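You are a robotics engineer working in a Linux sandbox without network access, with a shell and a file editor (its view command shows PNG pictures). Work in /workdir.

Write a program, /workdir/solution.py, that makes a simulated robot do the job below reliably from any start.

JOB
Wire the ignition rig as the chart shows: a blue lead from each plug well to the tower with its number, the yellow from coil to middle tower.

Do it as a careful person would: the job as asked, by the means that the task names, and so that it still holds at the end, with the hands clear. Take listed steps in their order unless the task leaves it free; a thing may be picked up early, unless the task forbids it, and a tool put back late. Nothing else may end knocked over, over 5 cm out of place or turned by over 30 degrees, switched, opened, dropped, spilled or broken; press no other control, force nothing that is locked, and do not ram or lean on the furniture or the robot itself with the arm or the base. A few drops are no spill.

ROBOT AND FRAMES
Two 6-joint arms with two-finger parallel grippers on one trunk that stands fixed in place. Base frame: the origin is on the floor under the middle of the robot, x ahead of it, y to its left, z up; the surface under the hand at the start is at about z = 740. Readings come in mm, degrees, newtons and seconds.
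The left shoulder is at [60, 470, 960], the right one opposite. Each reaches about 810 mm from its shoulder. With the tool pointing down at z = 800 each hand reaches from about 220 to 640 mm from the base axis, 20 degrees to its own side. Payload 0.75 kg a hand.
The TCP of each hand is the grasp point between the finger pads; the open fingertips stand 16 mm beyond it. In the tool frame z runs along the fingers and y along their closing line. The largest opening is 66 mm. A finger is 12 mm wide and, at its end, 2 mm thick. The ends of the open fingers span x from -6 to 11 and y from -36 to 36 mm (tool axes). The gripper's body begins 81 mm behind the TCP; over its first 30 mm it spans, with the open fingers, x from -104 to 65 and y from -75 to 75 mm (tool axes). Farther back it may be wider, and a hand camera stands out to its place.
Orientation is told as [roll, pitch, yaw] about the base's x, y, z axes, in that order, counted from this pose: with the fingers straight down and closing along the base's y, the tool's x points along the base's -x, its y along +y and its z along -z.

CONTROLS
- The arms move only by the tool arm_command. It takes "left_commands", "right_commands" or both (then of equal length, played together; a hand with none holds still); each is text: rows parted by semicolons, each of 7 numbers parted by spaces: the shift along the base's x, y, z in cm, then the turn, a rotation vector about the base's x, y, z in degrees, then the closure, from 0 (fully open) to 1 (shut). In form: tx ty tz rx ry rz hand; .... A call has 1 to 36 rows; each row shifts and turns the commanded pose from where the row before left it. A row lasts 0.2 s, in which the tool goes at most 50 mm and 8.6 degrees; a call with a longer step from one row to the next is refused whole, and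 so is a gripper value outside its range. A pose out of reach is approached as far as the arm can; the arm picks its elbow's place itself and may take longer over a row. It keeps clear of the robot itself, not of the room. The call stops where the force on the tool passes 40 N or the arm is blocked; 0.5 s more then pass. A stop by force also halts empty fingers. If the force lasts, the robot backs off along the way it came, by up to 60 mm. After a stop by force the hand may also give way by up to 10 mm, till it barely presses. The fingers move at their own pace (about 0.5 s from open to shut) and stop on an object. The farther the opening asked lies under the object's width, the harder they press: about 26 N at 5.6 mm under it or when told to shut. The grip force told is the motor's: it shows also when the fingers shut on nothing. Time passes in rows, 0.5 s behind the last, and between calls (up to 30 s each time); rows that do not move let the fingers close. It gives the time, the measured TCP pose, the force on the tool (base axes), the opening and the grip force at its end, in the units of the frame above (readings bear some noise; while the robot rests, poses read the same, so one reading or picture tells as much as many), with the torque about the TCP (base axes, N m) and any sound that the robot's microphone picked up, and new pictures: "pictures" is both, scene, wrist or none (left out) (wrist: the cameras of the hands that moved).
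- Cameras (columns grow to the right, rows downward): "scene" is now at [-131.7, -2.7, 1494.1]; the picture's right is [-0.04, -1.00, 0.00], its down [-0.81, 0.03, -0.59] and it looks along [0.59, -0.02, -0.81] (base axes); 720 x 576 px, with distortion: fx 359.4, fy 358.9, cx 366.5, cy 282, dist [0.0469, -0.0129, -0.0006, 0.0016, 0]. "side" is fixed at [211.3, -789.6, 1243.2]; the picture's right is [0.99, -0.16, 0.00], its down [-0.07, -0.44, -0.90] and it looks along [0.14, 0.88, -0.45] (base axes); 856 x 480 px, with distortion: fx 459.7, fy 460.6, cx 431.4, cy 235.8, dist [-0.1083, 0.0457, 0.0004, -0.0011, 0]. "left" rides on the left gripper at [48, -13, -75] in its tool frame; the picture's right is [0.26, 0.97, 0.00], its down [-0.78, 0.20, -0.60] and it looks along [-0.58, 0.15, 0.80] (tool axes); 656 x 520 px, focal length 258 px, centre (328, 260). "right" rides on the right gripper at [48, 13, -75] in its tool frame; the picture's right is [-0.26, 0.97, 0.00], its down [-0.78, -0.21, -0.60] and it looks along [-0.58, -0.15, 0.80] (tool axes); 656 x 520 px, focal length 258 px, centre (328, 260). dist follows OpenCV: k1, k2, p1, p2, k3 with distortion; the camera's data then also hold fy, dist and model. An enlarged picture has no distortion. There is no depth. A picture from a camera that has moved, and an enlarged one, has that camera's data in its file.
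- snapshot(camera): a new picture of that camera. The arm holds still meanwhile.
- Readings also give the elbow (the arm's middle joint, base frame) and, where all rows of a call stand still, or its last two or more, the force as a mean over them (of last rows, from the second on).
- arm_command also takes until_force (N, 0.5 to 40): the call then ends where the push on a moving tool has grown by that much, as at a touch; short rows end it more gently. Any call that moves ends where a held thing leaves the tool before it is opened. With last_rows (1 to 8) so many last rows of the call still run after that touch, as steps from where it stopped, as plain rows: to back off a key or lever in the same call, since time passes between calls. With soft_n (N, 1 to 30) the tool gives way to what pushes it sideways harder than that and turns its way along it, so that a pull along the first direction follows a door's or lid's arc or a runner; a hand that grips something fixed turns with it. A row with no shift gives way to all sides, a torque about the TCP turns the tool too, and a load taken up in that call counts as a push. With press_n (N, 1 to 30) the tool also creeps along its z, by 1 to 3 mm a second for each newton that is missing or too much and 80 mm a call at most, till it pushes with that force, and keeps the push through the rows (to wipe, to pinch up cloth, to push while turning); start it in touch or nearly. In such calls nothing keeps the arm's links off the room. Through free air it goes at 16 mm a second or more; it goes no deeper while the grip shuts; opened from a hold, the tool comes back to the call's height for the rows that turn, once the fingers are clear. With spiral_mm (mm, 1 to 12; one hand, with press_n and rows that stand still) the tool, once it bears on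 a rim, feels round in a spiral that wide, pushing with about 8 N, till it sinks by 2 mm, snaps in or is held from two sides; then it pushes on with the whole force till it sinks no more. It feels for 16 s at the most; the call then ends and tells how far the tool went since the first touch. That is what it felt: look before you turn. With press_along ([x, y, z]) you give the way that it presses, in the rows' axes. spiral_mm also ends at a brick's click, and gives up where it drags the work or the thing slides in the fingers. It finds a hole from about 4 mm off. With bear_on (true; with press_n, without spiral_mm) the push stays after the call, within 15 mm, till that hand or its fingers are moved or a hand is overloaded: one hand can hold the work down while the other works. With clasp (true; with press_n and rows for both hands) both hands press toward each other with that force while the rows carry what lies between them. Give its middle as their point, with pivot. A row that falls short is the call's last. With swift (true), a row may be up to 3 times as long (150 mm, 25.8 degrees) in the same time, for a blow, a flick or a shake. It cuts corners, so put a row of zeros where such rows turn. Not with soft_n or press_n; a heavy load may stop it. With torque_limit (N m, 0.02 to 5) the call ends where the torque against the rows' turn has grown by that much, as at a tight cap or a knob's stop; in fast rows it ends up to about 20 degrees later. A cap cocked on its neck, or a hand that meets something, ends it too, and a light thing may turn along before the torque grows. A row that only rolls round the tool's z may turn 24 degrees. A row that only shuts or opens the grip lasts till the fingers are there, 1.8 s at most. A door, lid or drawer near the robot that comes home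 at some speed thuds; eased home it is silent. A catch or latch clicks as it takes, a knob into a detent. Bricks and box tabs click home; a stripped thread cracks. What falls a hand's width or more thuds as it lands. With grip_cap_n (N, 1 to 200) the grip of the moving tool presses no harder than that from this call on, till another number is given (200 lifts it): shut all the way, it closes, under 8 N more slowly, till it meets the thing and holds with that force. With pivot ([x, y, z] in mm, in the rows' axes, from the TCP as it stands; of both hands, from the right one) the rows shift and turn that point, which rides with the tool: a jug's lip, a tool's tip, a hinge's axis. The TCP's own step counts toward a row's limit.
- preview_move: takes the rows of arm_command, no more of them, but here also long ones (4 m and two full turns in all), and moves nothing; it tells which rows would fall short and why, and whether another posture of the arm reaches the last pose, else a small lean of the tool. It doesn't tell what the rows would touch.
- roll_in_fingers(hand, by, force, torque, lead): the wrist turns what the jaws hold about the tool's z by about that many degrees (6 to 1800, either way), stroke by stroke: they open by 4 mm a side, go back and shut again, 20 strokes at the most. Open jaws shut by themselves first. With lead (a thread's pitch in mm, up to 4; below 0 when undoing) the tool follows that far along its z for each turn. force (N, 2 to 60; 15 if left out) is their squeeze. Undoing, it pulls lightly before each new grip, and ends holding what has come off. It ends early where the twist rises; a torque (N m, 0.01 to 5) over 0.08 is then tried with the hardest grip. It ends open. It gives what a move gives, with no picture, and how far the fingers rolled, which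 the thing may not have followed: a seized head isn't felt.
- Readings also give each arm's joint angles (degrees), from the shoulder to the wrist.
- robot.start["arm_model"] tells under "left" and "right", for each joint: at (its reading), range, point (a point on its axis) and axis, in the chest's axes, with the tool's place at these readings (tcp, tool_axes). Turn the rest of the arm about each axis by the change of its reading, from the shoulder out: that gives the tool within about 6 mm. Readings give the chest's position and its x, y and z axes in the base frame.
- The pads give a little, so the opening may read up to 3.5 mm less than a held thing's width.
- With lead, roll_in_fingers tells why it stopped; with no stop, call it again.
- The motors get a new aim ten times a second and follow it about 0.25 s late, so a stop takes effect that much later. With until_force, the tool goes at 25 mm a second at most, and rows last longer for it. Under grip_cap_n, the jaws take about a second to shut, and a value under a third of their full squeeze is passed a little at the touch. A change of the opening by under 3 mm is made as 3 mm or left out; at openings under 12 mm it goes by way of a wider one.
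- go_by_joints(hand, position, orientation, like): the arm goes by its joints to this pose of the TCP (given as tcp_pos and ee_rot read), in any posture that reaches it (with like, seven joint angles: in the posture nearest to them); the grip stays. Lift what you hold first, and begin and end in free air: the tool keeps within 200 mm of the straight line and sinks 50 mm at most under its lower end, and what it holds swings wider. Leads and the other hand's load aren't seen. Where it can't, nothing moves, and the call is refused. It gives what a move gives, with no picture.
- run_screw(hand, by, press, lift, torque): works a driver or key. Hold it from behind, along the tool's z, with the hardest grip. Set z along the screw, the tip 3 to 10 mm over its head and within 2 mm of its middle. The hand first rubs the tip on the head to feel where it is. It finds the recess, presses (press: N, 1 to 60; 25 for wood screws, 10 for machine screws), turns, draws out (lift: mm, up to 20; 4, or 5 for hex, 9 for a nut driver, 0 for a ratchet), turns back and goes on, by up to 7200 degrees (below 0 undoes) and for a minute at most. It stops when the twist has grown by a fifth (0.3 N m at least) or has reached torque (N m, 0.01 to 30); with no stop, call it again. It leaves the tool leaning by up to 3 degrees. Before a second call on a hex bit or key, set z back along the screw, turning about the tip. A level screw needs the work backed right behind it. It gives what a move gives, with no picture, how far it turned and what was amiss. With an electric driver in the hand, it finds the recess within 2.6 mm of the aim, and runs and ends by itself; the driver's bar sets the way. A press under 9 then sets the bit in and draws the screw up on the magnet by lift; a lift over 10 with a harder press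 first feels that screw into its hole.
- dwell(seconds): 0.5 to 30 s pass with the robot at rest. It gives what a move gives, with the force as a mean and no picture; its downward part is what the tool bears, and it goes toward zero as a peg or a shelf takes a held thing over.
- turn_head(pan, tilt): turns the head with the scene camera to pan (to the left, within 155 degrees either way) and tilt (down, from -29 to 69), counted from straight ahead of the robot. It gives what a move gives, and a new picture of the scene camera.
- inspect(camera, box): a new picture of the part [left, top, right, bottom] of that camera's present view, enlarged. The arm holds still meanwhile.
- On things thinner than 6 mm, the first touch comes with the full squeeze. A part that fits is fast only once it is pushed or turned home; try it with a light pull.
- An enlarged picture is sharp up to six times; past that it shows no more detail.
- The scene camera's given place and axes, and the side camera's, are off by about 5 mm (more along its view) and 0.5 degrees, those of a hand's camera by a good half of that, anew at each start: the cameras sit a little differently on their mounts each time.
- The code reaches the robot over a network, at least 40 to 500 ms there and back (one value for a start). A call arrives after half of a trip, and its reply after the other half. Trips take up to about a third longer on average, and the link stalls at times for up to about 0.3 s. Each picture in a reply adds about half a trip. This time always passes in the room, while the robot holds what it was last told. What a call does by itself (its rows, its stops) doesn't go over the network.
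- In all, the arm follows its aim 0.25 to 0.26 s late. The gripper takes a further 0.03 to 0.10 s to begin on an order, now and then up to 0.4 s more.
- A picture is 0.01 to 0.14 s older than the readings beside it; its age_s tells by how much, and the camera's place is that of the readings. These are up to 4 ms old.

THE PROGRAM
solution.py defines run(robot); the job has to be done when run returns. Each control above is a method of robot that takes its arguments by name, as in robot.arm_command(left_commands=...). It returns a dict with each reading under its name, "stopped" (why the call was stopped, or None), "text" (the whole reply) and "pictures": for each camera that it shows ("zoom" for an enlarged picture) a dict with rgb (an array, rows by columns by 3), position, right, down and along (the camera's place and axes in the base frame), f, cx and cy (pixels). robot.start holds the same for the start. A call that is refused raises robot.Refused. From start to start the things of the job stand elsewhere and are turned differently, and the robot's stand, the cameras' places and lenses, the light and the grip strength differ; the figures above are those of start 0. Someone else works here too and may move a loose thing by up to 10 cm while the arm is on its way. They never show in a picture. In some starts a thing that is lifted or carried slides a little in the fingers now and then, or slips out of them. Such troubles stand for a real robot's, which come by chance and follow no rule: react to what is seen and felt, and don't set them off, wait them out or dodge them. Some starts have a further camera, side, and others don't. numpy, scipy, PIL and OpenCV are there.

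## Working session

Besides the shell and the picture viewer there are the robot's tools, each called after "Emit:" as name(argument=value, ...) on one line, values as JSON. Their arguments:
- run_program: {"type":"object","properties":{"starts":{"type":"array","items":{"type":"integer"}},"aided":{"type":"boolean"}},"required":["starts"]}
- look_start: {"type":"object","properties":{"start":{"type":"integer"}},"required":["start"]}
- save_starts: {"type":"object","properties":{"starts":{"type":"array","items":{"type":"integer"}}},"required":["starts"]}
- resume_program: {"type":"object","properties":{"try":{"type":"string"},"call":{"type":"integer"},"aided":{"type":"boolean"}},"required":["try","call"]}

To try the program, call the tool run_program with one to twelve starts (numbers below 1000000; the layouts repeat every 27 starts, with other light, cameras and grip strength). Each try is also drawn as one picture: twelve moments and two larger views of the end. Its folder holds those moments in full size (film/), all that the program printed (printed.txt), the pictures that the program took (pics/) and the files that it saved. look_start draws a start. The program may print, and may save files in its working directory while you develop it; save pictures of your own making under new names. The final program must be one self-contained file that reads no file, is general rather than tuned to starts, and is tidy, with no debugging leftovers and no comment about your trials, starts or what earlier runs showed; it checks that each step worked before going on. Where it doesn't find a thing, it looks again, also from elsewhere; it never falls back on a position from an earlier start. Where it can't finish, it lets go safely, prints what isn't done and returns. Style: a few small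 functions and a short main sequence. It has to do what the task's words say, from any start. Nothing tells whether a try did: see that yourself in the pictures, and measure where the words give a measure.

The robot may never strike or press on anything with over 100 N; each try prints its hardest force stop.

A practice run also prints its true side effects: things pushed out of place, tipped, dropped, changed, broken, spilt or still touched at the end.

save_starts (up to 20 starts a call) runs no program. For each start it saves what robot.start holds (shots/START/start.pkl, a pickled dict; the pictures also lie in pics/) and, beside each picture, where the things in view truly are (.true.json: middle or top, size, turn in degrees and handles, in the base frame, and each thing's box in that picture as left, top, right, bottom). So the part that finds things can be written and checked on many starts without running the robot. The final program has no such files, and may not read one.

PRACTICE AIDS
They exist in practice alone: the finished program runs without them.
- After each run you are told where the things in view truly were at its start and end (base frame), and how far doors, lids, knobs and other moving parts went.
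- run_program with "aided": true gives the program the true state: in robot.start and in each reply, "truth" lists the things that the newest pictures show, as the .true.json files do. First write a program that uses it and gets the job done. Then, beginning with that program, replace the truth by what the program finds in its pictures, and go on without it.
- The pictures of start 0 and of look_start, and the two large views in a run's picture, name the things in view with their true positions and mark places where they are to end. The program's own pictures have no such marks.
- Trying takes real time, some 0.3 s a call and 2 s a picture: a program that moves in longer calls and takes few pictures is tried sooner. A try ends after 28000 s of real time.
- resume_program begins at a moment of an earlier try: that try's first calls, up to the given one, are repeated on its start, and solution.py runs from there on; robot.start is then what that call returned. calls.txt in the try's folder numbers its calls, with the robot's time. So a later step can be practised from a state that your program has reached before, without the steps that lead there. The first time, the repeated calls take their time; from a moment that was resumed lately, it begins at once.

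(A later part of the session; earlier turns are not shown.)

```bash
cd /workdir && ls -la . src my runs && cat my/build.sh && cat src/10_head.py
```

```text
.:
total 60
drwxr-xr-x  8 agent agent  4096 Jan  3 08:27 .
drwxr-xr-x 22 root  root   4096 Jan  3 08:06 ..
drwxr-xr-x  2 agent agent  4096 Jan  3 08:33 my
drwxr-xr-x  2 agent agent  4096 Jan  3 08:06 pics
drwxr-xr-x 13 agent agent  4096 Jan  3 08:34 runs
drwxr-xr-x 16 agent agent  4096 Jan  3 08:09 shots
-rw-r--r--  1 agent agent 23466 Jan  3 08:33 solution.py
drwxr-xr-x  2 agent agent  4096 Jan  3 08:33 src
drwxr-xr-x  3 agent agent  4096 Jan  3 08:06 start0

my:
total 233280
drwxr-xr-x 2 agent agent      4096 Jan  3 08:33 .
drwxr-xr-x 8 agent agent      4096 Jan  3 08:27 ..
-rw-r--r-- 1 agent agent  50034018 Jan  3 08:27 V.pkl
-rw-r--r-- 1 agent agent  69880931 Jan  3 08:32 V2.pkl
-rw-r--r-- 1 agent agent 114624623 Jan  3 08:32 VF.pkl
-rw-r--r-- 1 agent agent   1742955 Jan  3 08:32 a.png
-rw-r--r-- 1 agent agent   2503777 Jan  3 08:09 b.png
-rw-r--r-- 1 agent agent      2852 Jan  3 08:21 ba.py
-rwxr-xr-x 1 agent agent       140 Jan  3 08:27 build.sh
-rw-r--r-- 1 agent agent      1414 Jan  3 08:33 d.py
-rw-r--r-- 1 agent agent       402 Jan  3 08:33 dbg.py
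-rw-r--r-- 1 agent agent      1465 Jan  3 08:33 e1.py
-rw-r--r-- 1 agent agent      3910 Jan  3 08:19 lib0.py
-rw-r--r-- 1 agent agent       549 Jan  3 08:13 mont.py
-rw-r--r-- 1 agent agent     21599 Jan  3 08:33 sol.py
-rw-r--r-- 1 agent agent       778 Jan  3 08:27 t1.py
-rw-r--r-- 1 agent agent      2149 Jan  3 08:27 t2.py
-rw-r--r-- 1 agent agent      1189 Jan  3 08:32 t3.py
-rw-r--r-- 1 agent agent      1291 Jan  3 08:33 t4.py
-rw-r--r-- 1 agent agent      1667 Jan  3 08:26 u.py

runs:
total 52
drwxr-xr-x 13 agent agent 4096 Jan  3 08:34 .
drwxr-xr-x  8 agent agent 4096 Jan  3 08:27 ..
drwxr-xr-x  4 agent agent 4096 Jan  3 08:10 002_start0
drwxr-xr-x  4 agent agent 4096 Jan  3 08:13 003_start0
drwxr-xr-x  4 agent agent 4096 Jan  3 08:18 004_start0
drwxr-xr-x  4 agent agent 4096 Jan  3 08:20 005_start2
drwxr-xr-x  4 agent agent 4096 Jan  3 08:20 005_start3
drwxr-xr-x  4 agent agent 4096 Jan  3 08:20 005_start6
drwxr-xr-x  4 agent agent 4096 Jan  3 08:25 006_start30
drwxr-xr-x  4 agent agent 4096 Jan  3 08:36 007_start1
drwxr-xr-x  4 agent agent 4096 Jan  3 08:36 007_start4
drwxr-xr-x  4 agent agent 4096 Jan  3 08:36 007_start5
drwxr-xr-x  4 agent agent 4096 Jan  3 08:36 007_start8

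src:
total 36
drwxr-xr-x 2 agent agent  4096 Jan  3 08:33 .
drwxr-xr-x 8 agent agent  4096 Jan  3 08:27 ..
-rw-r--r-- 1 agent agent  5655 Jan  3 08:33 10_head.py
-rw-r--r-- 1 agent agent  5799 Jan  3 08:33 20_view.py
-rw-r--r-- 1 agent agent 10145 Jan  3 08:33 30_arm.py
#!/bin/bash
cd /workdir; cat src/*.py > my/sol.py; if [ -n "$1" ]; then cat my/sol.py "$@" > solution.py; else cp my/sol.py solution.py; fi
"""Wires the ignition rig: four blue leads from the plug wells to their towers, the yellow one from the coil.

All places are in the rig's frame (mm): the origin is on the bench under the mouth of the middle tower,
x points into the rig, y to the left and z up. The cameras and the arms are calibrated against the rig.
"""
import itertools

import cv2
import numpy as np
from scipy.optimize import least_squares, linear_sum_assignment
from scipy.spatial.transform import Rotation

X, Y, Z = np.eye(3)
RANDOM = np.random.default_rng(0)

# The mouths of the sockets, numbered as on the chart.
SOCKETS = {name: np.array([0.0, y, z]) for name, (y, z) in {
    "well 1": (345, 60), "well 2": (275, 60), "well 3": (205, 60), "well 4": (135, 60),
    "tower 1": (26, 102), "tower 2": (26, 50), "tower 3": (-26, 102), "tower 4": (-26, 50),
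    "tower middle": (0, 76), "coil": (-120, 60)}.items()}

# Round parts as (place along the axis, radius), from a socket's mouth or a boot's shoulder.
SHAPES = {name: np.array(profile, float) for name, profile in {
    "well": [(0, 7.5), (0, 17), (5, 17)],
    "tower": [(0, 4.75), (0, 5.4), (0, 8.2), (1.2, 9.3), (18.5, 9.3)],
    "coil": [(0, 4.75), (0, 5.4), (0, 7.6), (1.5, 9.2), (22, 9.3)],
    "cap": [(18.5, 57.3), (60, 57.5)],
    "can": [(22, 25.2), (32, 25.2), (33, 27.5), (115.5, 27.5)],
    "black": [(-44, 4.3), (-36, 5), (-32, 9.5), (-1, 9.5), (0, 6.75), (23, 6.75), (26, 4.75)],
    "gray": [(-44, 4.3), (-36, 5), (-32, 8.5), (-1, 8.5), (0, 4), (12, 4), (15, 2)]}.items()}

# The trim strips of the rig's head and two edges of its plate; edges of an open finger in the tool's frame.
RIG_EDGES = [((4.2, 103, 107), (4.2, 377, 107)), ((4.2, 103, 35.7), (4.2, 377, 35.7)),
             ((0.5, -190, -1), (0.5, 400, -1)), ((0, -190, 3), (120, -190, 3))]
FINGER_EDGES = np.array([((12.2, 52, -10), (8.9, 33.8, 16)), ((7.8, 33, 16), (-1, 33, 16)), ((-1, 33, 16), (-9.8, 33, -35))])


# ---------------------------------------------------------------- geometry

def unit(v):
    return v / (np.linalg.norm(v, axis=-1, keepdims=True) + 1e-12)


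def turn(degrees):
    """The rotation matrix of a rotation vector."""
    return Rotation.from_rotvec(degrees, degrees=True).as_matrix()


def turn_of(matrix):
    return Rotation.from_matrix(matrix).as_rotvec(degrees=True)


def heading(yaw, pitch=0.0):
    yaw, pitch = np.broadcast_arrays(np.radians(yaw), np.radians(pitch))
    return np.stack([np.cos(yaw) * np.cos(pitch), np.sin(yaw) * np.cos(pitch), np.sin(pitch)], -1)


def yaw_of(v):
    return np.degrees(np.arctan2(v[..., 1], v[..., 0]))


def inside(points, solid):
    """Which points lie in a round solid (profile, origin, axis)."""
    profile, origin, axis = solid
    along = (points - origin) @ axis
    radius = np.linalg.norm(points - origin - along[..., None] * axis, axis=-1)
    return radius < np.interp(along, *profile.T, left=0, right=0) - 0.15


def outline(solids, eye, spacing=2.0):
    """Points and tangents of the rims and flanks of round solids, as far as the eye sees them."""
    points, tangents = [], []
    for profile, origin, axis in solids:
        side = unit(np.cross(axis, eye - origin))
        front = np.cross(side, axis)
        for along, radius in profile:
            angle = np.linspace(0, 2 * np.pi, int(min(6.3 * radius, 130) / spacing), endpoint=False)[:, None]
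            points.append(origin + along * axis + radius * (np.cos(angle) * front + np.sin(angle) * side))
            tangents.append(np.cos(angle) * side - np.sin(angle) * front)
        for (s0, r0), (s1, r1) in zip(profile, profile[1:]):
            slope = (r1 - r0) / max(s1 - s0, 1e-6)
            cos = (r0 + slope * ((eye - origin) @ axis - s0)) / ((eye - origin) @ front)
            for sign in (-1, 1) if abs(cos) < 1 else ():
                out = cos * front + sign * np.sqrt(1 - cos ** 2) * side
                along = np.arange(s0 + spacing / 2, s1, spacing)[:, None]
                points.append(origin + along * axis + (r0 + slope * (along - s0)) * out)
                tangents.append(np.tile(axis + slope * out, (len(along), 1)))
    points, tangents = np.vstack(points), np.vstack(tangents)
    rays = points[:, None] + unit(eye - points)[:, None] * np.geomspace(1, 80, 30)[:, None]
    seen = ~np.any([inside(rays, solid).any(1) for solid in solids], 0)
    return points[seen], tangents[seen]


def socket_solid(name):
    return SHAPES[name.split()[0]], SOCKETS[name], X


def straight_edges(lines, spacing):
    runs = [np.linspace(a, b, int(np.linalg.norm(b - a) / spacing) + 2)[1:-1] for a, b in np.array(lines, float)]
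    return np.vstack(runs), np.vstack([0 * run + unit(run[1] - run[0]) for run in runs])


def rig_outline(eye):
    solids = [socket_solid(name) for name in SOCKETS]
    solids += [(SHAPES["cap"], SOCKETS["tower middle"], X), (SHAPES["can"], SOCKETS["coil"], X)]
    return [np.vstack(part) for part in zip(outline(solids, eye, 4.0), straight_edges(RIG_EDGES, 12))]


def search(score, start, spread, blurs, count=400):
    """Climbs score(candidates, blur) with a shrinking cloud of candidates, from coarse to fine."""
    start, spread = np.array(start, float), np.array(spread, float)
    cloud = RANDOM.normal(size=(6 * count, len(start)))
    for blur in blurs:
        values = score(start + cloud * spread, blur) - 0.002 * (cloud ** 2).sum(1)
        elite = cloud[np.argsort(-values)[:count // 8]]
        a, b, c = elite[RANDOM.integers(len(elite), size=(3, count))]
        cloud = np.vstack([elite, a + (b - c) * RANDOM.uniform(0.1, 0.8, (count, 1))])
    best = start + elite[0] * spread
    return best, score(best[None], blurs[-1])[0]
```

```bash
cd /workdir && cat src/20_view.py && cat src/30_arm.py
```

```text
# ---------------------------------------------------------------- pictures

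class View:
    """A picture, with its camera's place (eye) and axes (columns: right, down, along)."""

    def __init__(self, picture, eye=None, axes=None):
        self.rgb = np.asarray(picture["rgb"], np.float32)
        self.f, self.centre = picture["f"], np.array([picture["cx"], picture["cy"]]) - 0.5
        told = np.array([picture["right"], picture["down"], picture["along"]]).T
        self.eye = np.array(picture["position"], float) if eye is None else eye
        self.axes = Rotation.from_matrix(told).as_matrix() if axes is None else axes
        self.fields = {}

    def pixels(self, points):
        local = (points - self.eye) @ self.axes
        return local[..., :2] / np.maximum(local[..., 2:], 1) * self.f + self.centre

    def sample(self, image, points):
        where = self.pixels(points).astype(np.float32)
        return cv2.remap(image, where, None, cv2.INTER_LINEAR)

    def box(self, points, most=6.0):
        """The part of the picture that shows the points, to be enlarged by at most so many times."""
        size = np.array(self.rgb.shape[1::-1])
        where = self.pixels(np.array(points, float).reshape(-1, 3))
        half = size / 2 * np.clip((np.ptp(where, axis=0) / size).max(), 1 / most, 1)
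        middle = np.clip((where.min(0) + where.max(0)) / 2, half, size - half)
        return [int(round(v)) for v in (*(middle - half), *(middle + half))]

    def edges(self, blur):
        """The strength (0 to 1) and doubled direction of the edges, smeared by about blur pixels."""
        level = int(round(2 * np.log2(blur)))
        if not self.fields:
            smooth = cv2.GaussianBlur(self.rgb, (0, 0), 0.8)
            gx, gy = cv2.Scharr(smooth, -1, 1, 0) / 32, cv2.Scharr(smooth, -1, 0, 1) / 32
            size = np.sqrt((gx ** 2 + gy ** 2).sum(2)) + 1e-3
            floor = 1.5 + 0.02 * cv2.GaussianBlur(smooth.mean(2), (0, 0), 4) + cv2.GaussianBlur(size, (0, 0), 3)
            field = np.dstack([(gy ** 2 - gx ** 2).sum(2), -2 * (gx * gy).sum(2)])
            self.fields["sharp"] = field / (size * (size + floor))[..., None]
        if level not in self.fields:
            sigma = 2 ** (level / 2)
            self.fields[level] = cv2.GaussianBlur(self.fields["sharp"], (0, 0), sigma) * np.float32(max(1, sigma) ** 0.5)
        return self.fields[level]

    def match(self, points, tangents, blur):
        """How well each point of each candidate outline lies on an edge of its direction."""
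        way = unit(self.pixels(points + tangents) - self.pixels(points))
        field = self.sample(self.edges(blur), points)
        return field[..., 0] * (way[..., 0] ** 2 - way[..., 1] ** 2) + field[..., 1] * 2 * way[..., 0] * way[..., 1]


def register(view, shift, angle, coarse):
    """Corrects the view's pose so that the rig's outline lies on the picture; gives the quality of the fit."""
    points, tangents = rig_outline(view.eye)

    def score(poses, blur):
        turns = turn(poses[:, 3:])
        return view.match((points - view.eye - poses[:, None, :3]) @ turns + view.eye, tangents @ turns, blur).mean(1)

    best, quality = search(score, np.zeros(6), [*shift, *angle], np.geomspace(coarse, 0.7, 26), 200)
    view.eye, view.axes = view.eye + best[:3], turn(best[3:]) @ view.axes
    return quality


class Head:
    """The scene camera. It finds the rig; origin and turned give the rig's frame in the robot's."""

    def __init__(self, robot):
        self.robot = robot
        self.view = View(robot.snapshot(camera="scene")["pictures"]["scene"])
        self.origin, self.turned = self.rough_place()
        self.view.eye, self.view.axes = (self.view.eye - self.origin) @ self.turned, self.turned.T @ self.view.axes
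        close = self.look([(0, -200, 0), (0, 410, 0), (60, 410, 130)])
        points, tangents = rig_outline(close.eye)

        def score(places, blur):
            turns = turn(-places[:, 3:] * Z)
            return close.match(points @ turns + places[:, None, :3], tangents @ turns, blur).mean(1)

        place, _ = search(score, np.zeros(4), [10, 10, 1, 2], np.geomspace(6, 1, 16), 200)
        self.origin, self.turned = self.origin + self.turned @ place[:3], self.turned @ turn(place[3] * Z)
        close.eye, close.axes = (close.eye - place[:3]) @ turn(place[3] * Z), turn(-place[3] * Z) @ close.axes
        self.quality = register(close, [7] * 3, [0.5] * 3, 2)
        self.view.eye, self.view.axes = close.eye, close.axes

    def rough_place(self):
        """Finds the rig by its red head and cap and its blue coil."""
        r, g, b = cv2.split(self.view.rgb + 8)
        red, blue = np.float32(r > 1.8 * np.maximum(g, b)), np.float32(b > 1.5 * r)
        reds = [(8, y, z) for y in range(105, 380, 18) for z in (85, 110)] + [(25, y, 120) for y in range(-40, 41, 8)]
        others = [(-25, y, 0) for y in range(-50, 380, 20)] + [(30, y, z) for y in (-75, 76, 405) for z in range(40, 120, 10)]
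        others += [(90, y, 125) for y in range(-50, 380, 20)]
        blues = [(x, y, 85) for x in (45, 100) for y in (-130, -120, -110)]

        def score(places, blur):
            def share(mask, points):
                placed = np.array(points) @ turn(-places[:, 3:] * Z) + places[:, None, :3]
                return self.view.sample(cv2.GaussianBlur(mask, (0, 0), blur), placed).mean(1)
            return share(red, reds) - share(red, others) + 0.5 * share(blue, blues)

        place, _ = search(score, [500, -120, 740, 0], [70, 90, 2, 5], np.geomspace(6, 1.5, 14))
        return place[:3], turn(place[3] * Z)

    def look(self, points):
        picture = self.robot.inspect(camera="scene", box=self.view.box(points))["pictures"]["zoom"]
        return View(picture, self.view.eye, self.view.axes)


# ---------------------------------------------------------------- arms

JOINTS = [0, 1, 3, 4, 5, 6]
DOWN = np.diag([-1.0, 1.0, -1.0])
OPEN = 66.0


def attitude(yaw, tilt, lean=0.0):
    """Tool axes: the fingers point down, tilted toward the heading yaw; the hand leans to the heading's right."""
    return turn(yaw * Z) @ turn(lean * X) @ turn(-tilt * Y) @ DOWN


class Arm:
    """One arm with its camera. A pose is (TCP, tool axes); pose is the true one, as far as it is calibrated."""

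    def __init__(self, robot, side):
        self.robot, self.side, self.sign = robot, side, 1 if side == "left" else -1
        model, chest = robot.start["arm_model"][side], np.array(robot.start["chest axes"])
        self.model_joints = np.array(model["at"])[JOINTS]
        self.pivots = np.array(model["point"])[JOINTS] @ chest + robot.start["chest position"]
        self.hinges = unit(np.array(model["axis"])[JOINTS] @ chest)
        self.tool = model["tcp"] @ chest + robot.start["chest position"], turn(turn_of((model["tool_axes"] @ chest).T))
        self.origin, self.turned, self.offsets = np.zeros(3), np.eye(3), np.zeros(6)
        self.lags = np.array([[-0.3, -1.6, -0.3, -0.2, -0.3, -0.2], [0.3, 0.8, 0.3, 0.2, 0.3, 0.2]])
        self.read(robot.start)
        self.aim, self.opening = self.joints, OPEN
        self.camera = View(robot.start["pictures"][side])
        tcp, axes = self.forward(self.joints)[:2]
        self.camera.eye, self.camera.axes = (self.camera.eye - tcp) @ axes, axes.T @ self.camera.axes

    def read(self, reply):
        told = Rotation.from_euler("xyz", reply[self.side + "_ee_rot"], degrees=True).as_matrix() @ DOWN
        seed = np.array(reply[self.side + "_joint angles"])[JOINTS]
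        self.joints = (seed + self.inverse(np.array(reply[self.side + "_tcp_pos"]), told, seed)) / 2
        self.force = reply[self.side + "_force"] @ self.turned
        self.gap = reply[self.side + "_finger_gap"]
        if reply["stopped"]:
            self.aim = self.joints

    def forward(self, joints):
        """The TCP, the tool's axes and the Jacobian (mm and degrees a degree) in the robot's frame."""
        axes, shift, pivots, hinges = np.eye(3), np.zeros(3), [], []
        for pivot, hinge, step in zip(self.pivots, self.hinges, turn(self.hinges * (joints - self.model_joints)[:, None])):
            pivots.append(axes @ pivot + shift)
            hinges.append(axes @ hinge)
            axes, shift = axes @ step, shift + axes @ (pivot - step @ pivot)
        tcp = axes @ self.tool[0] + shift
        return tcp, axes @ self.tool[1], np.hstack([np.radians(np.cross(hinges, tcp - np.array(pivots))), hinges]).T

    def inverse(self, tcp, axes, joints):
        for _ in range(40):
            now, now_axes, jacobian = self.forward(joints)
            miss = np.r_[tcp - now, turn_of(axes @ now_axes.T)]
            step = np.linalg.solve(jacobian.T @ jacobian + 1e-3 * np.eye(6), jacobian.T @ miss)
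            joints = joints + step / max(1, np.abs(step[:5]).max() / 15)
            if np.abs(step).max() < 1e-3:
                break
        return joints

    def pose_at(self, joints):
        tcp, axes, _ = self.forward(joints + self.offsets)
        return (tcp - self.origin) @ self.turned, self.turned.T @ axes

    @property
    def pose(self):
        return self.pose_at(self.joints)

    def joints_for(self, pose):
        joints = self.inverse(self.turned @ pose[0] + self.origin, self.turned @ pose[1], self.model_joints)
        return (joints - self.offsets + 180) % 360 - 180

    def reaches(self, pose):
        joints = self.joints_for(pose)
        arrives = np.linalg.norm(self.pose_at(joints)[0] - pose[0]) < 1
        return arrives and joints[1] < 66 and joints[2] > 38 and 12 < joints[4] < 122 and abs(joints[5]) < 171

    def path(self, aim, step):
        """Poses on the straight way to the aimed joints, no farther apart than step."""
        start, end = self.forward(self.aim)[0], self.forward(aim)[0]
        rough = [self.forward(joints)[1] for joints in np.linspace(self.aim, aim, 9)]
        swing = 8 * max(np.linalg.norm(turn_of(b @ a.T)) for a, b in zip(rough, rough[1:]))
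        return int(max(np.linalg.norm(end - start) / step, swing / min(8, step / 3))) + 1

    def rows(self, aim, count):
        shift = (self.forward(aim)[0] - self.forward(self.aim)[0]) / count / 10
        axes = [self.forward(joints)[1] for joints in np.linspace(self.aim, aim, count + 1)]
        return [" ".join(f"{v:.4f}" for v in (*shift, *turn_of(b @ a.T), 1 - self.opening / OPEN)) for a, b in zip(axes, axes[1:])]

    def place(self, picture):
        tcp, axes = self.pose
        return View(picture, tcp + axes @ self.camera.eye, axes @ self.camera.axes)

    def look(self, points=None, most=4.0):
        """A picture of the hand's camera: the whole, or the part around the points."""
        if points is None:
            return self.place(self.robot.snapshot(camera=self.side)["pictures"][self.side])
        tcp, axes = self.pose
        box = self.camera.box((points - tcp) @ axes, most)
        return self.place(self.robot.inspect(camera=self.side, box=box)["pictures"]["zoom"])

    def nudge(self, pose, point=np.zeros(3)):
        """A short step that brings a point of the tool to where the pose puts it, allowing for each joint's friction.
        The shoulder sticks hardest, so the other joints stand in for it where it would hardly have to turn."""
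        tcp, axes = self.pose
        jacobian = np.kron(np.eye(2), self.turned.T) @ self.forward(self.joints + self.offsets)[2]
        jacobian[:3] += np.radians(np.cross(jacobian[3:].T, axes @ point)).T
        miss = np.r_[pose[0] + pose[1] @ point - tcp - axes @ point, turn_of(pose[1] @ axes.T)]
        weights = np.repeat([1, 0.5], 3)
        step = np.linalg.solve(jacobian, miss)
        if -0.3 < step[1] < 0.1:
            stuck = jacobian * [1, 0, 1, 1, 1, 1] * weights[:, None]
            step = np.linalg.solve(stuck.T @ stuck + 0.01 * np.eye(6), stuck.T @ (miss * weights))
        before, way = self.joints, (step > 0).astype(int)
        drive({self: np.where(np.abs(step) > 0.04, before + step + self.lags[way, range(6)], self.aim)})
        learnt = np.clip(before + step - self.joints, -0.5, 0.5) * (np.abs(step) > 0.04)
        self.lags[way, range(6)] += learnt * [0.5, 0.7, 0.5, 0.3, 0.3, 0.3]

    def settle(self, pose, point=np.zeros(3), within=1.0, tries=8):
        for _ in range(tries):
            tcp, axes = self.pose
            if np.linalg.norm(pose[0] + pose[1] @ point - tcp - axes @ point) < within:
                break
            self.nudge(pose, point)


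def drive(aims, step=30.0):
    """Moves the arms together to their aimed joints, with the fingers at their openings. False after a stop."""
    count = max(arm.path(aim, step) for arm, aim in aims.items())
    rows = {arm: arm.rows(aim, count) for arm, aim in aims.items()}
    for first in range(0, count, 36):
        commands = {arm.side + "_commands": ";".join(rows[arm][first:first + 36]) for arm in aims}
        reply = next(iter(aims)).robot.arm_command(**commands)
        for arm, aim in aims.items():
            arm.aim = aim
            arm.read(reply)
        if reply["stopped"]:
            return False
    return True


def move(poses, step=30.0):
    aims = {}
    for arm, pose in poses.items():
        joints = arm.joints_for(pose)
        aims[arm] = joints + arm.lags[(joints > arm.joints).astype(int), range(6)]
    return drive(aims, step)


def park(*arms):
    """Takes the hands up and aside, out of the scene camera's view of the leads."""
    move({arm: ((np.array([330, 420 * arm.sign, 1000]) - arm.origin) @ arm.turned, DOWN) for arm in arms}, 45)


def calibrate(arm, head):
    """Finds the camera's place on the hand from the fingertips, and the joints' offsets from views of the rig."""
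    arm.origin, arm.turned = head.origin, head.turned
    middle = 250 if arm.sign > 0 else -20
    move({arm: (np.array([-170, middle, 230]), attitude(0, -5))}, 45)
    points, tangents = straight_edges(np.vstack([FINGER_EDGES, FINGER_EDGES * [1, -1, 1]]), 1.5)
    tcp, axes = arm.pose
    view = arm.look(tcp + (points * [1, 1.2, 1]) @ axes.T)
    shift, quality = search(lambda shifts, blur: view.match(tcp + (points - shifts[:, None]) @ axes.T, tangents @ axes.T, blur).mean(1),
                      np.zeros(3), [2.5] * 3, np.geomspace(6, 1, 14), 200)
    arm.camera.eye = arm.camera.eye + shift
    print('mount', shift, quality)  # DEBUG
    sights = []
    for x, y, z, yaw, tilt in [(-110, 0, 170, 0, 20), (-130, -50, 110, 25, 25), (-130, 40, 120, -30, 25), (-70, -50, 75, 0, 20), (-70, 60, 75, 0, 20)]:
        move({arm: (np.array([x, middle + arm.sign * y, z]), attitude(arm.sign * yaw, tilt))})
        view = arm.look()
        e, A = view.eye, view.axes  # DEBUG
        register(view, [5] * 3, [1.5 if sights else 3] * 3, 6)
        quality = register(view, [3] * 3, [1] * 3, 1.5)
        points, tangents = rig_outline(view.eye)
        points = points[view.match(points[None], tangents, 1)[0] > 0.25]
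        print('view %.2f' % quality, len(points), view.eye - e, turn_of(view.axes @ A.T)); dump('cal', view, q=arm.joints)  # DEBUG
        sights.append((arm.joints, points, unit((points - view.eye) @ view.axes)))
        fit_offsets(arm, head, sights)


def fit_offsets(arm, head, sights):
    def misses(values):
        arm.offsets, arm.origin, arm.turned = values[:6], head.origin + values[6:9], turn(values[9:12]) @ head.turned
        out = [values / ([0.5, 1, 1, 2.5, 2.5, 2.5, 6, 6, 6, 0.1, 0.1, 0.5] + [0.3] * 3 + [0.7] * len(sights))]
        for (joints, points, rays), play in zip(sights, values[15:]):
            tcp, axes = arm.pose_at(joints + play * np.eye(6)[5])
            seen = unit(((points - tcp) @ axes - arm.camera.eye) @ arm.camera.axes @ turn(values[12:15]))
            out.append((seen - rays).ravel() * 1200 / np.sqrt(len(points) + 50))
        return np.concatenate(out)

    best = least_squares(misses, np.zeros(15 + len(sights)))
    misses(best.x)
    print('offsets', best.x, 'cost %.1f' % best.cost)  # DEBUG
```

```bash
cd /workdir && cat my/dbg.py my/d.py my/u.py my/mont.py my/e1.py
```

```text
import pickle, time
np.set_printoptions(precision=1, suppress=True, linewidth=200)
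_N = [0]
def dump(tag, view, **kw):
    _N[0] += 1
    vs = view if isinstance(view, list) else [view]
    pickle.dump(dict(views=[dict(png=cv2.imencode('.png', v.rgb.astype(np.uint8))[1], f=v.f, centre=v.centre, eye=v.eye, axes=v.axes) for v in vs], **kw), open('%03d_%s.pkl' % (_N[0], tag), 'wb'))
    return _N[0]
import numpy as np,cv2
np.set_printoptions(precision=1,suppress=True,linewidth=200)
def draw(v,*PP,gam=.6,s=1):
    im=(255*(v.rgb[:,:,::-1]/255.)**gam).astype(np.uint8).copy()
    if s!=1: im=cv2.resize(im,None,fx=s,fy=s,interpolation=cv2.INTER_AREA if s<1 else cv2.INTER_CUBIC)
    for P,c in zip(PP,[(0,255,0),(255,0,255),(0,255,255),(255,255,0),(0,0,255)]*9):
        for u in (v.pixels(np.array(P,float).reshape(-1,3))+.5)*s-.5:
            if 0<=u[0]<im.shape[1]-1 and 0<=u[1]<im.shape[0]-1: cv2.circle(im,tuple(int(k) for k in np.round(u*8)),5,c,-1,cv2.LINE_AA,3)
    return im
def mont(ims,cols,w=None,name='/workdir/my/a.png'):
    if w: ims=[cv2.resize(im,(w,int(im.shape[0]*w/im.shape[1])),interpolation=cv2.INTER_AREA) for im in ims]
    h=max(i.shape[0] for i in ims);w=max(i.shape[1] for i in ims);ims=[np.pad(i,((0,h-i.shape[0]),(0,w-i.shape[1]),(0,0))) for i in ims]
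    while len(ims)%cols: ims.append(ims[0]*0)
    cv2.imwrite(name,np.vstack([np.hstack(ims[i:i+cols]) for i in range(0,len(ims),cols)]))
def label(im,t): return cv2.putText(im,t,(4,16),0,.55,(0,0,255),2)
def undump(f):
    import pickle,sol
    d=pickle.load(open(f,'rb'));V=[]
    for w in d['views']:
        V.append(sol.View(dict(rgb=cv2.imdecode(w['png'],1),f=w['f'],cx=w['centre'][0]+.5,cy=w['centre'][1]+.5,right=[1,0,0],down=[0,1,0],along=[0,0,1]),w['eye'],w['axes']))
    d['views']=V;d['v']=V[0] if V else None;return d
import json, numpy as np, cv2
def load(p):
    d=json.load(open(p+'.json')); d={k:(np.array(v,float) if isinstance(v,list) else v) for k,v in d.items()}
    d['rgb']=cv2.imread(p+'.png')[:,:,::-1].copy(); return d
def K(c): return np.array([[c['f'],0,c['cx']],[0,c.get('fy',c['f']),c['cy']],[0,0,1.]])
def Rc(c): return np.array([c['right'],c['down'],c['along']]).T
def ray(c,uv):
    n=cv2.undistortPoints(np.array(uv,float).reshape(-1,1,2),K(c),np.array(c.get('dist',np.zeros(5)),float)).reshape(-1,2)
    d=np.c_[n,np.ones(len(n))]@Rc(c).T
    return d/np.linalg.norm(d,axis=1,keepdims=True)
def tri(obs):
    A=np.zeros((3,3));b=np.zeros(3)
    for c,uv in obs:
        d=ray(c,uv)[0];M=np.eye(3)-np.outer(d,d);A+=M;b+=M@c['position']
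    p=np.linalg.solve(A,b)
    return p,[np.linalg.norm(np.cross(ray(c,uv)[0],p-c['position'])) for c,uv in obs]
def onplane(c,uv,p0,n):
    d=ray(c,uv);t=((np.array(p0)-c['position'])@n)/(d@n);return c['position']+d*t[:,None]
def proj(c,P):
    d=(np.array(P,float)-c['position'])@Rc(c);return d[...,:2]/d[...,2:]*c['f']+[c['cx']-.5,c['cy']-.5]
def rect(c,o,a,b,W,H,s,grid=5,gam=.6):
    u,v=np.meshgrid(np.arange(-W*s,W*s)/s,np.arange(-H*s,H*s)/s);m=proj(c,np.array(o)+u[...,None]*a+v[...,None]*b).astype(np.float32)
    im=cv2.remap(c['rgb'][:,:,::-1].copy(),m[...,0],m[...,1],cv2.INTER_CUBIC);im=(255*(im/255.)**gam).astype(np.uint8);g=im.copy()
    for x in range(-W,W,grid): g[:,int((x+W)*s)]=(0,255,0);cv2.putText(im,str(x),(int((x+W)*s)+1,10),0,.35,(255,0,0),1)
    for y in range(-H,H,grid): g[int((y+H)*s)]=(0,255,0);cv2.putText(im,str(y),(1,int((y+H)*s)),0,.35,(255,0,0),1)
    return cv2.addWeighted(im,.75,g,.25,0)
import sys,cv2,numpy as np
# mont.py cols width files...
cols,w=int(sys.argv[1]),int(sys.argv[2]);ims=[]
for f in sys.argv[3:]:
    im=cv2.imread(f);im=cv2.resize(im,(w,int(im.shape[0]*w/im.shape[1])),interpolation=cv2.INTER_AREA)
    cv2.putText(im,f.split('/')[-1][:-4],(5,14),0,.45,(0,255,0),1);ims.append(im)
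h=max(i.shape[0] for i in ims);ims=[np.pad(i,((0,h-i.shape[0]),(0,0),(0,0))) for i in ims]
while len(ims)%cols: ims.append(ims[0]*0)
cv2.imwrite('/workdir/my/a.png',np.vstack([np.hstack(ims[i:i+cols]) for i in range(0,len(ims),cols)]))
def run(robot):
    t0=time.time()
    L,R=Arm(robot,'left'),Arm(robot,'right')
    park(L,R)
    head=Head(robot);print('head',head.origin,turn_of(head.turned),head.quality)
    truth=robot.start['truth']
    dump('survey',[head.look([(x,y,0) for x in (-300,30) for y in ys]) for ys in ((-240,150),(110,510))],truth=truth,origin=head.origin,turned=head.turned)
    for A in (L,R):
        calibrate(A,head);print('t',time.time()-t0)
        # settle test
        for k in range(6):
            pose=(np.array([-70,250 if A is L else -20,75])+RANDOM.normal(size=3)*3,attitude(0,20));E=[]
            for i in range(5):
                A.nudge(pose);E.append(np.linalg.norm(A.pose[0]-pose[0]))
            print('settle',np.array(E),turn_of(A.pose[1]@pose[1].T))
        print(A.lags.round(2).tolist())
        E=[np.array(e) for l in truth if 'lead' in l['name'] for e in l['corners']]
        for t in truth:
            c=np.array(t['centre'])
            if 'boot' in t['name'] and c[1]*A.sign>0 and 255<c[0]<425:
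                e=min(E,key=lambda e:np.linalg.norm(e-c));yaw=yaw_of(c-e);p=(c-A.origin)@A.turned
                move({A:(np.r_[p[:2],120],attitude(yaw,20))})
                move({A:(np.r_[p[:2],50],attitude(yaw,20))})
                dump('hover',A.look(p+np.array([[-30,-50,0],[30,50,0],[30,-50,0],[-30,50,0]])),p=p,yaw=yaw,name=t['name'],pose=A.pose)
        move({A:(A.pose[0]+100*Z,A.pose[1])})
        park(A)
    print('t',time.time()-t0)
```

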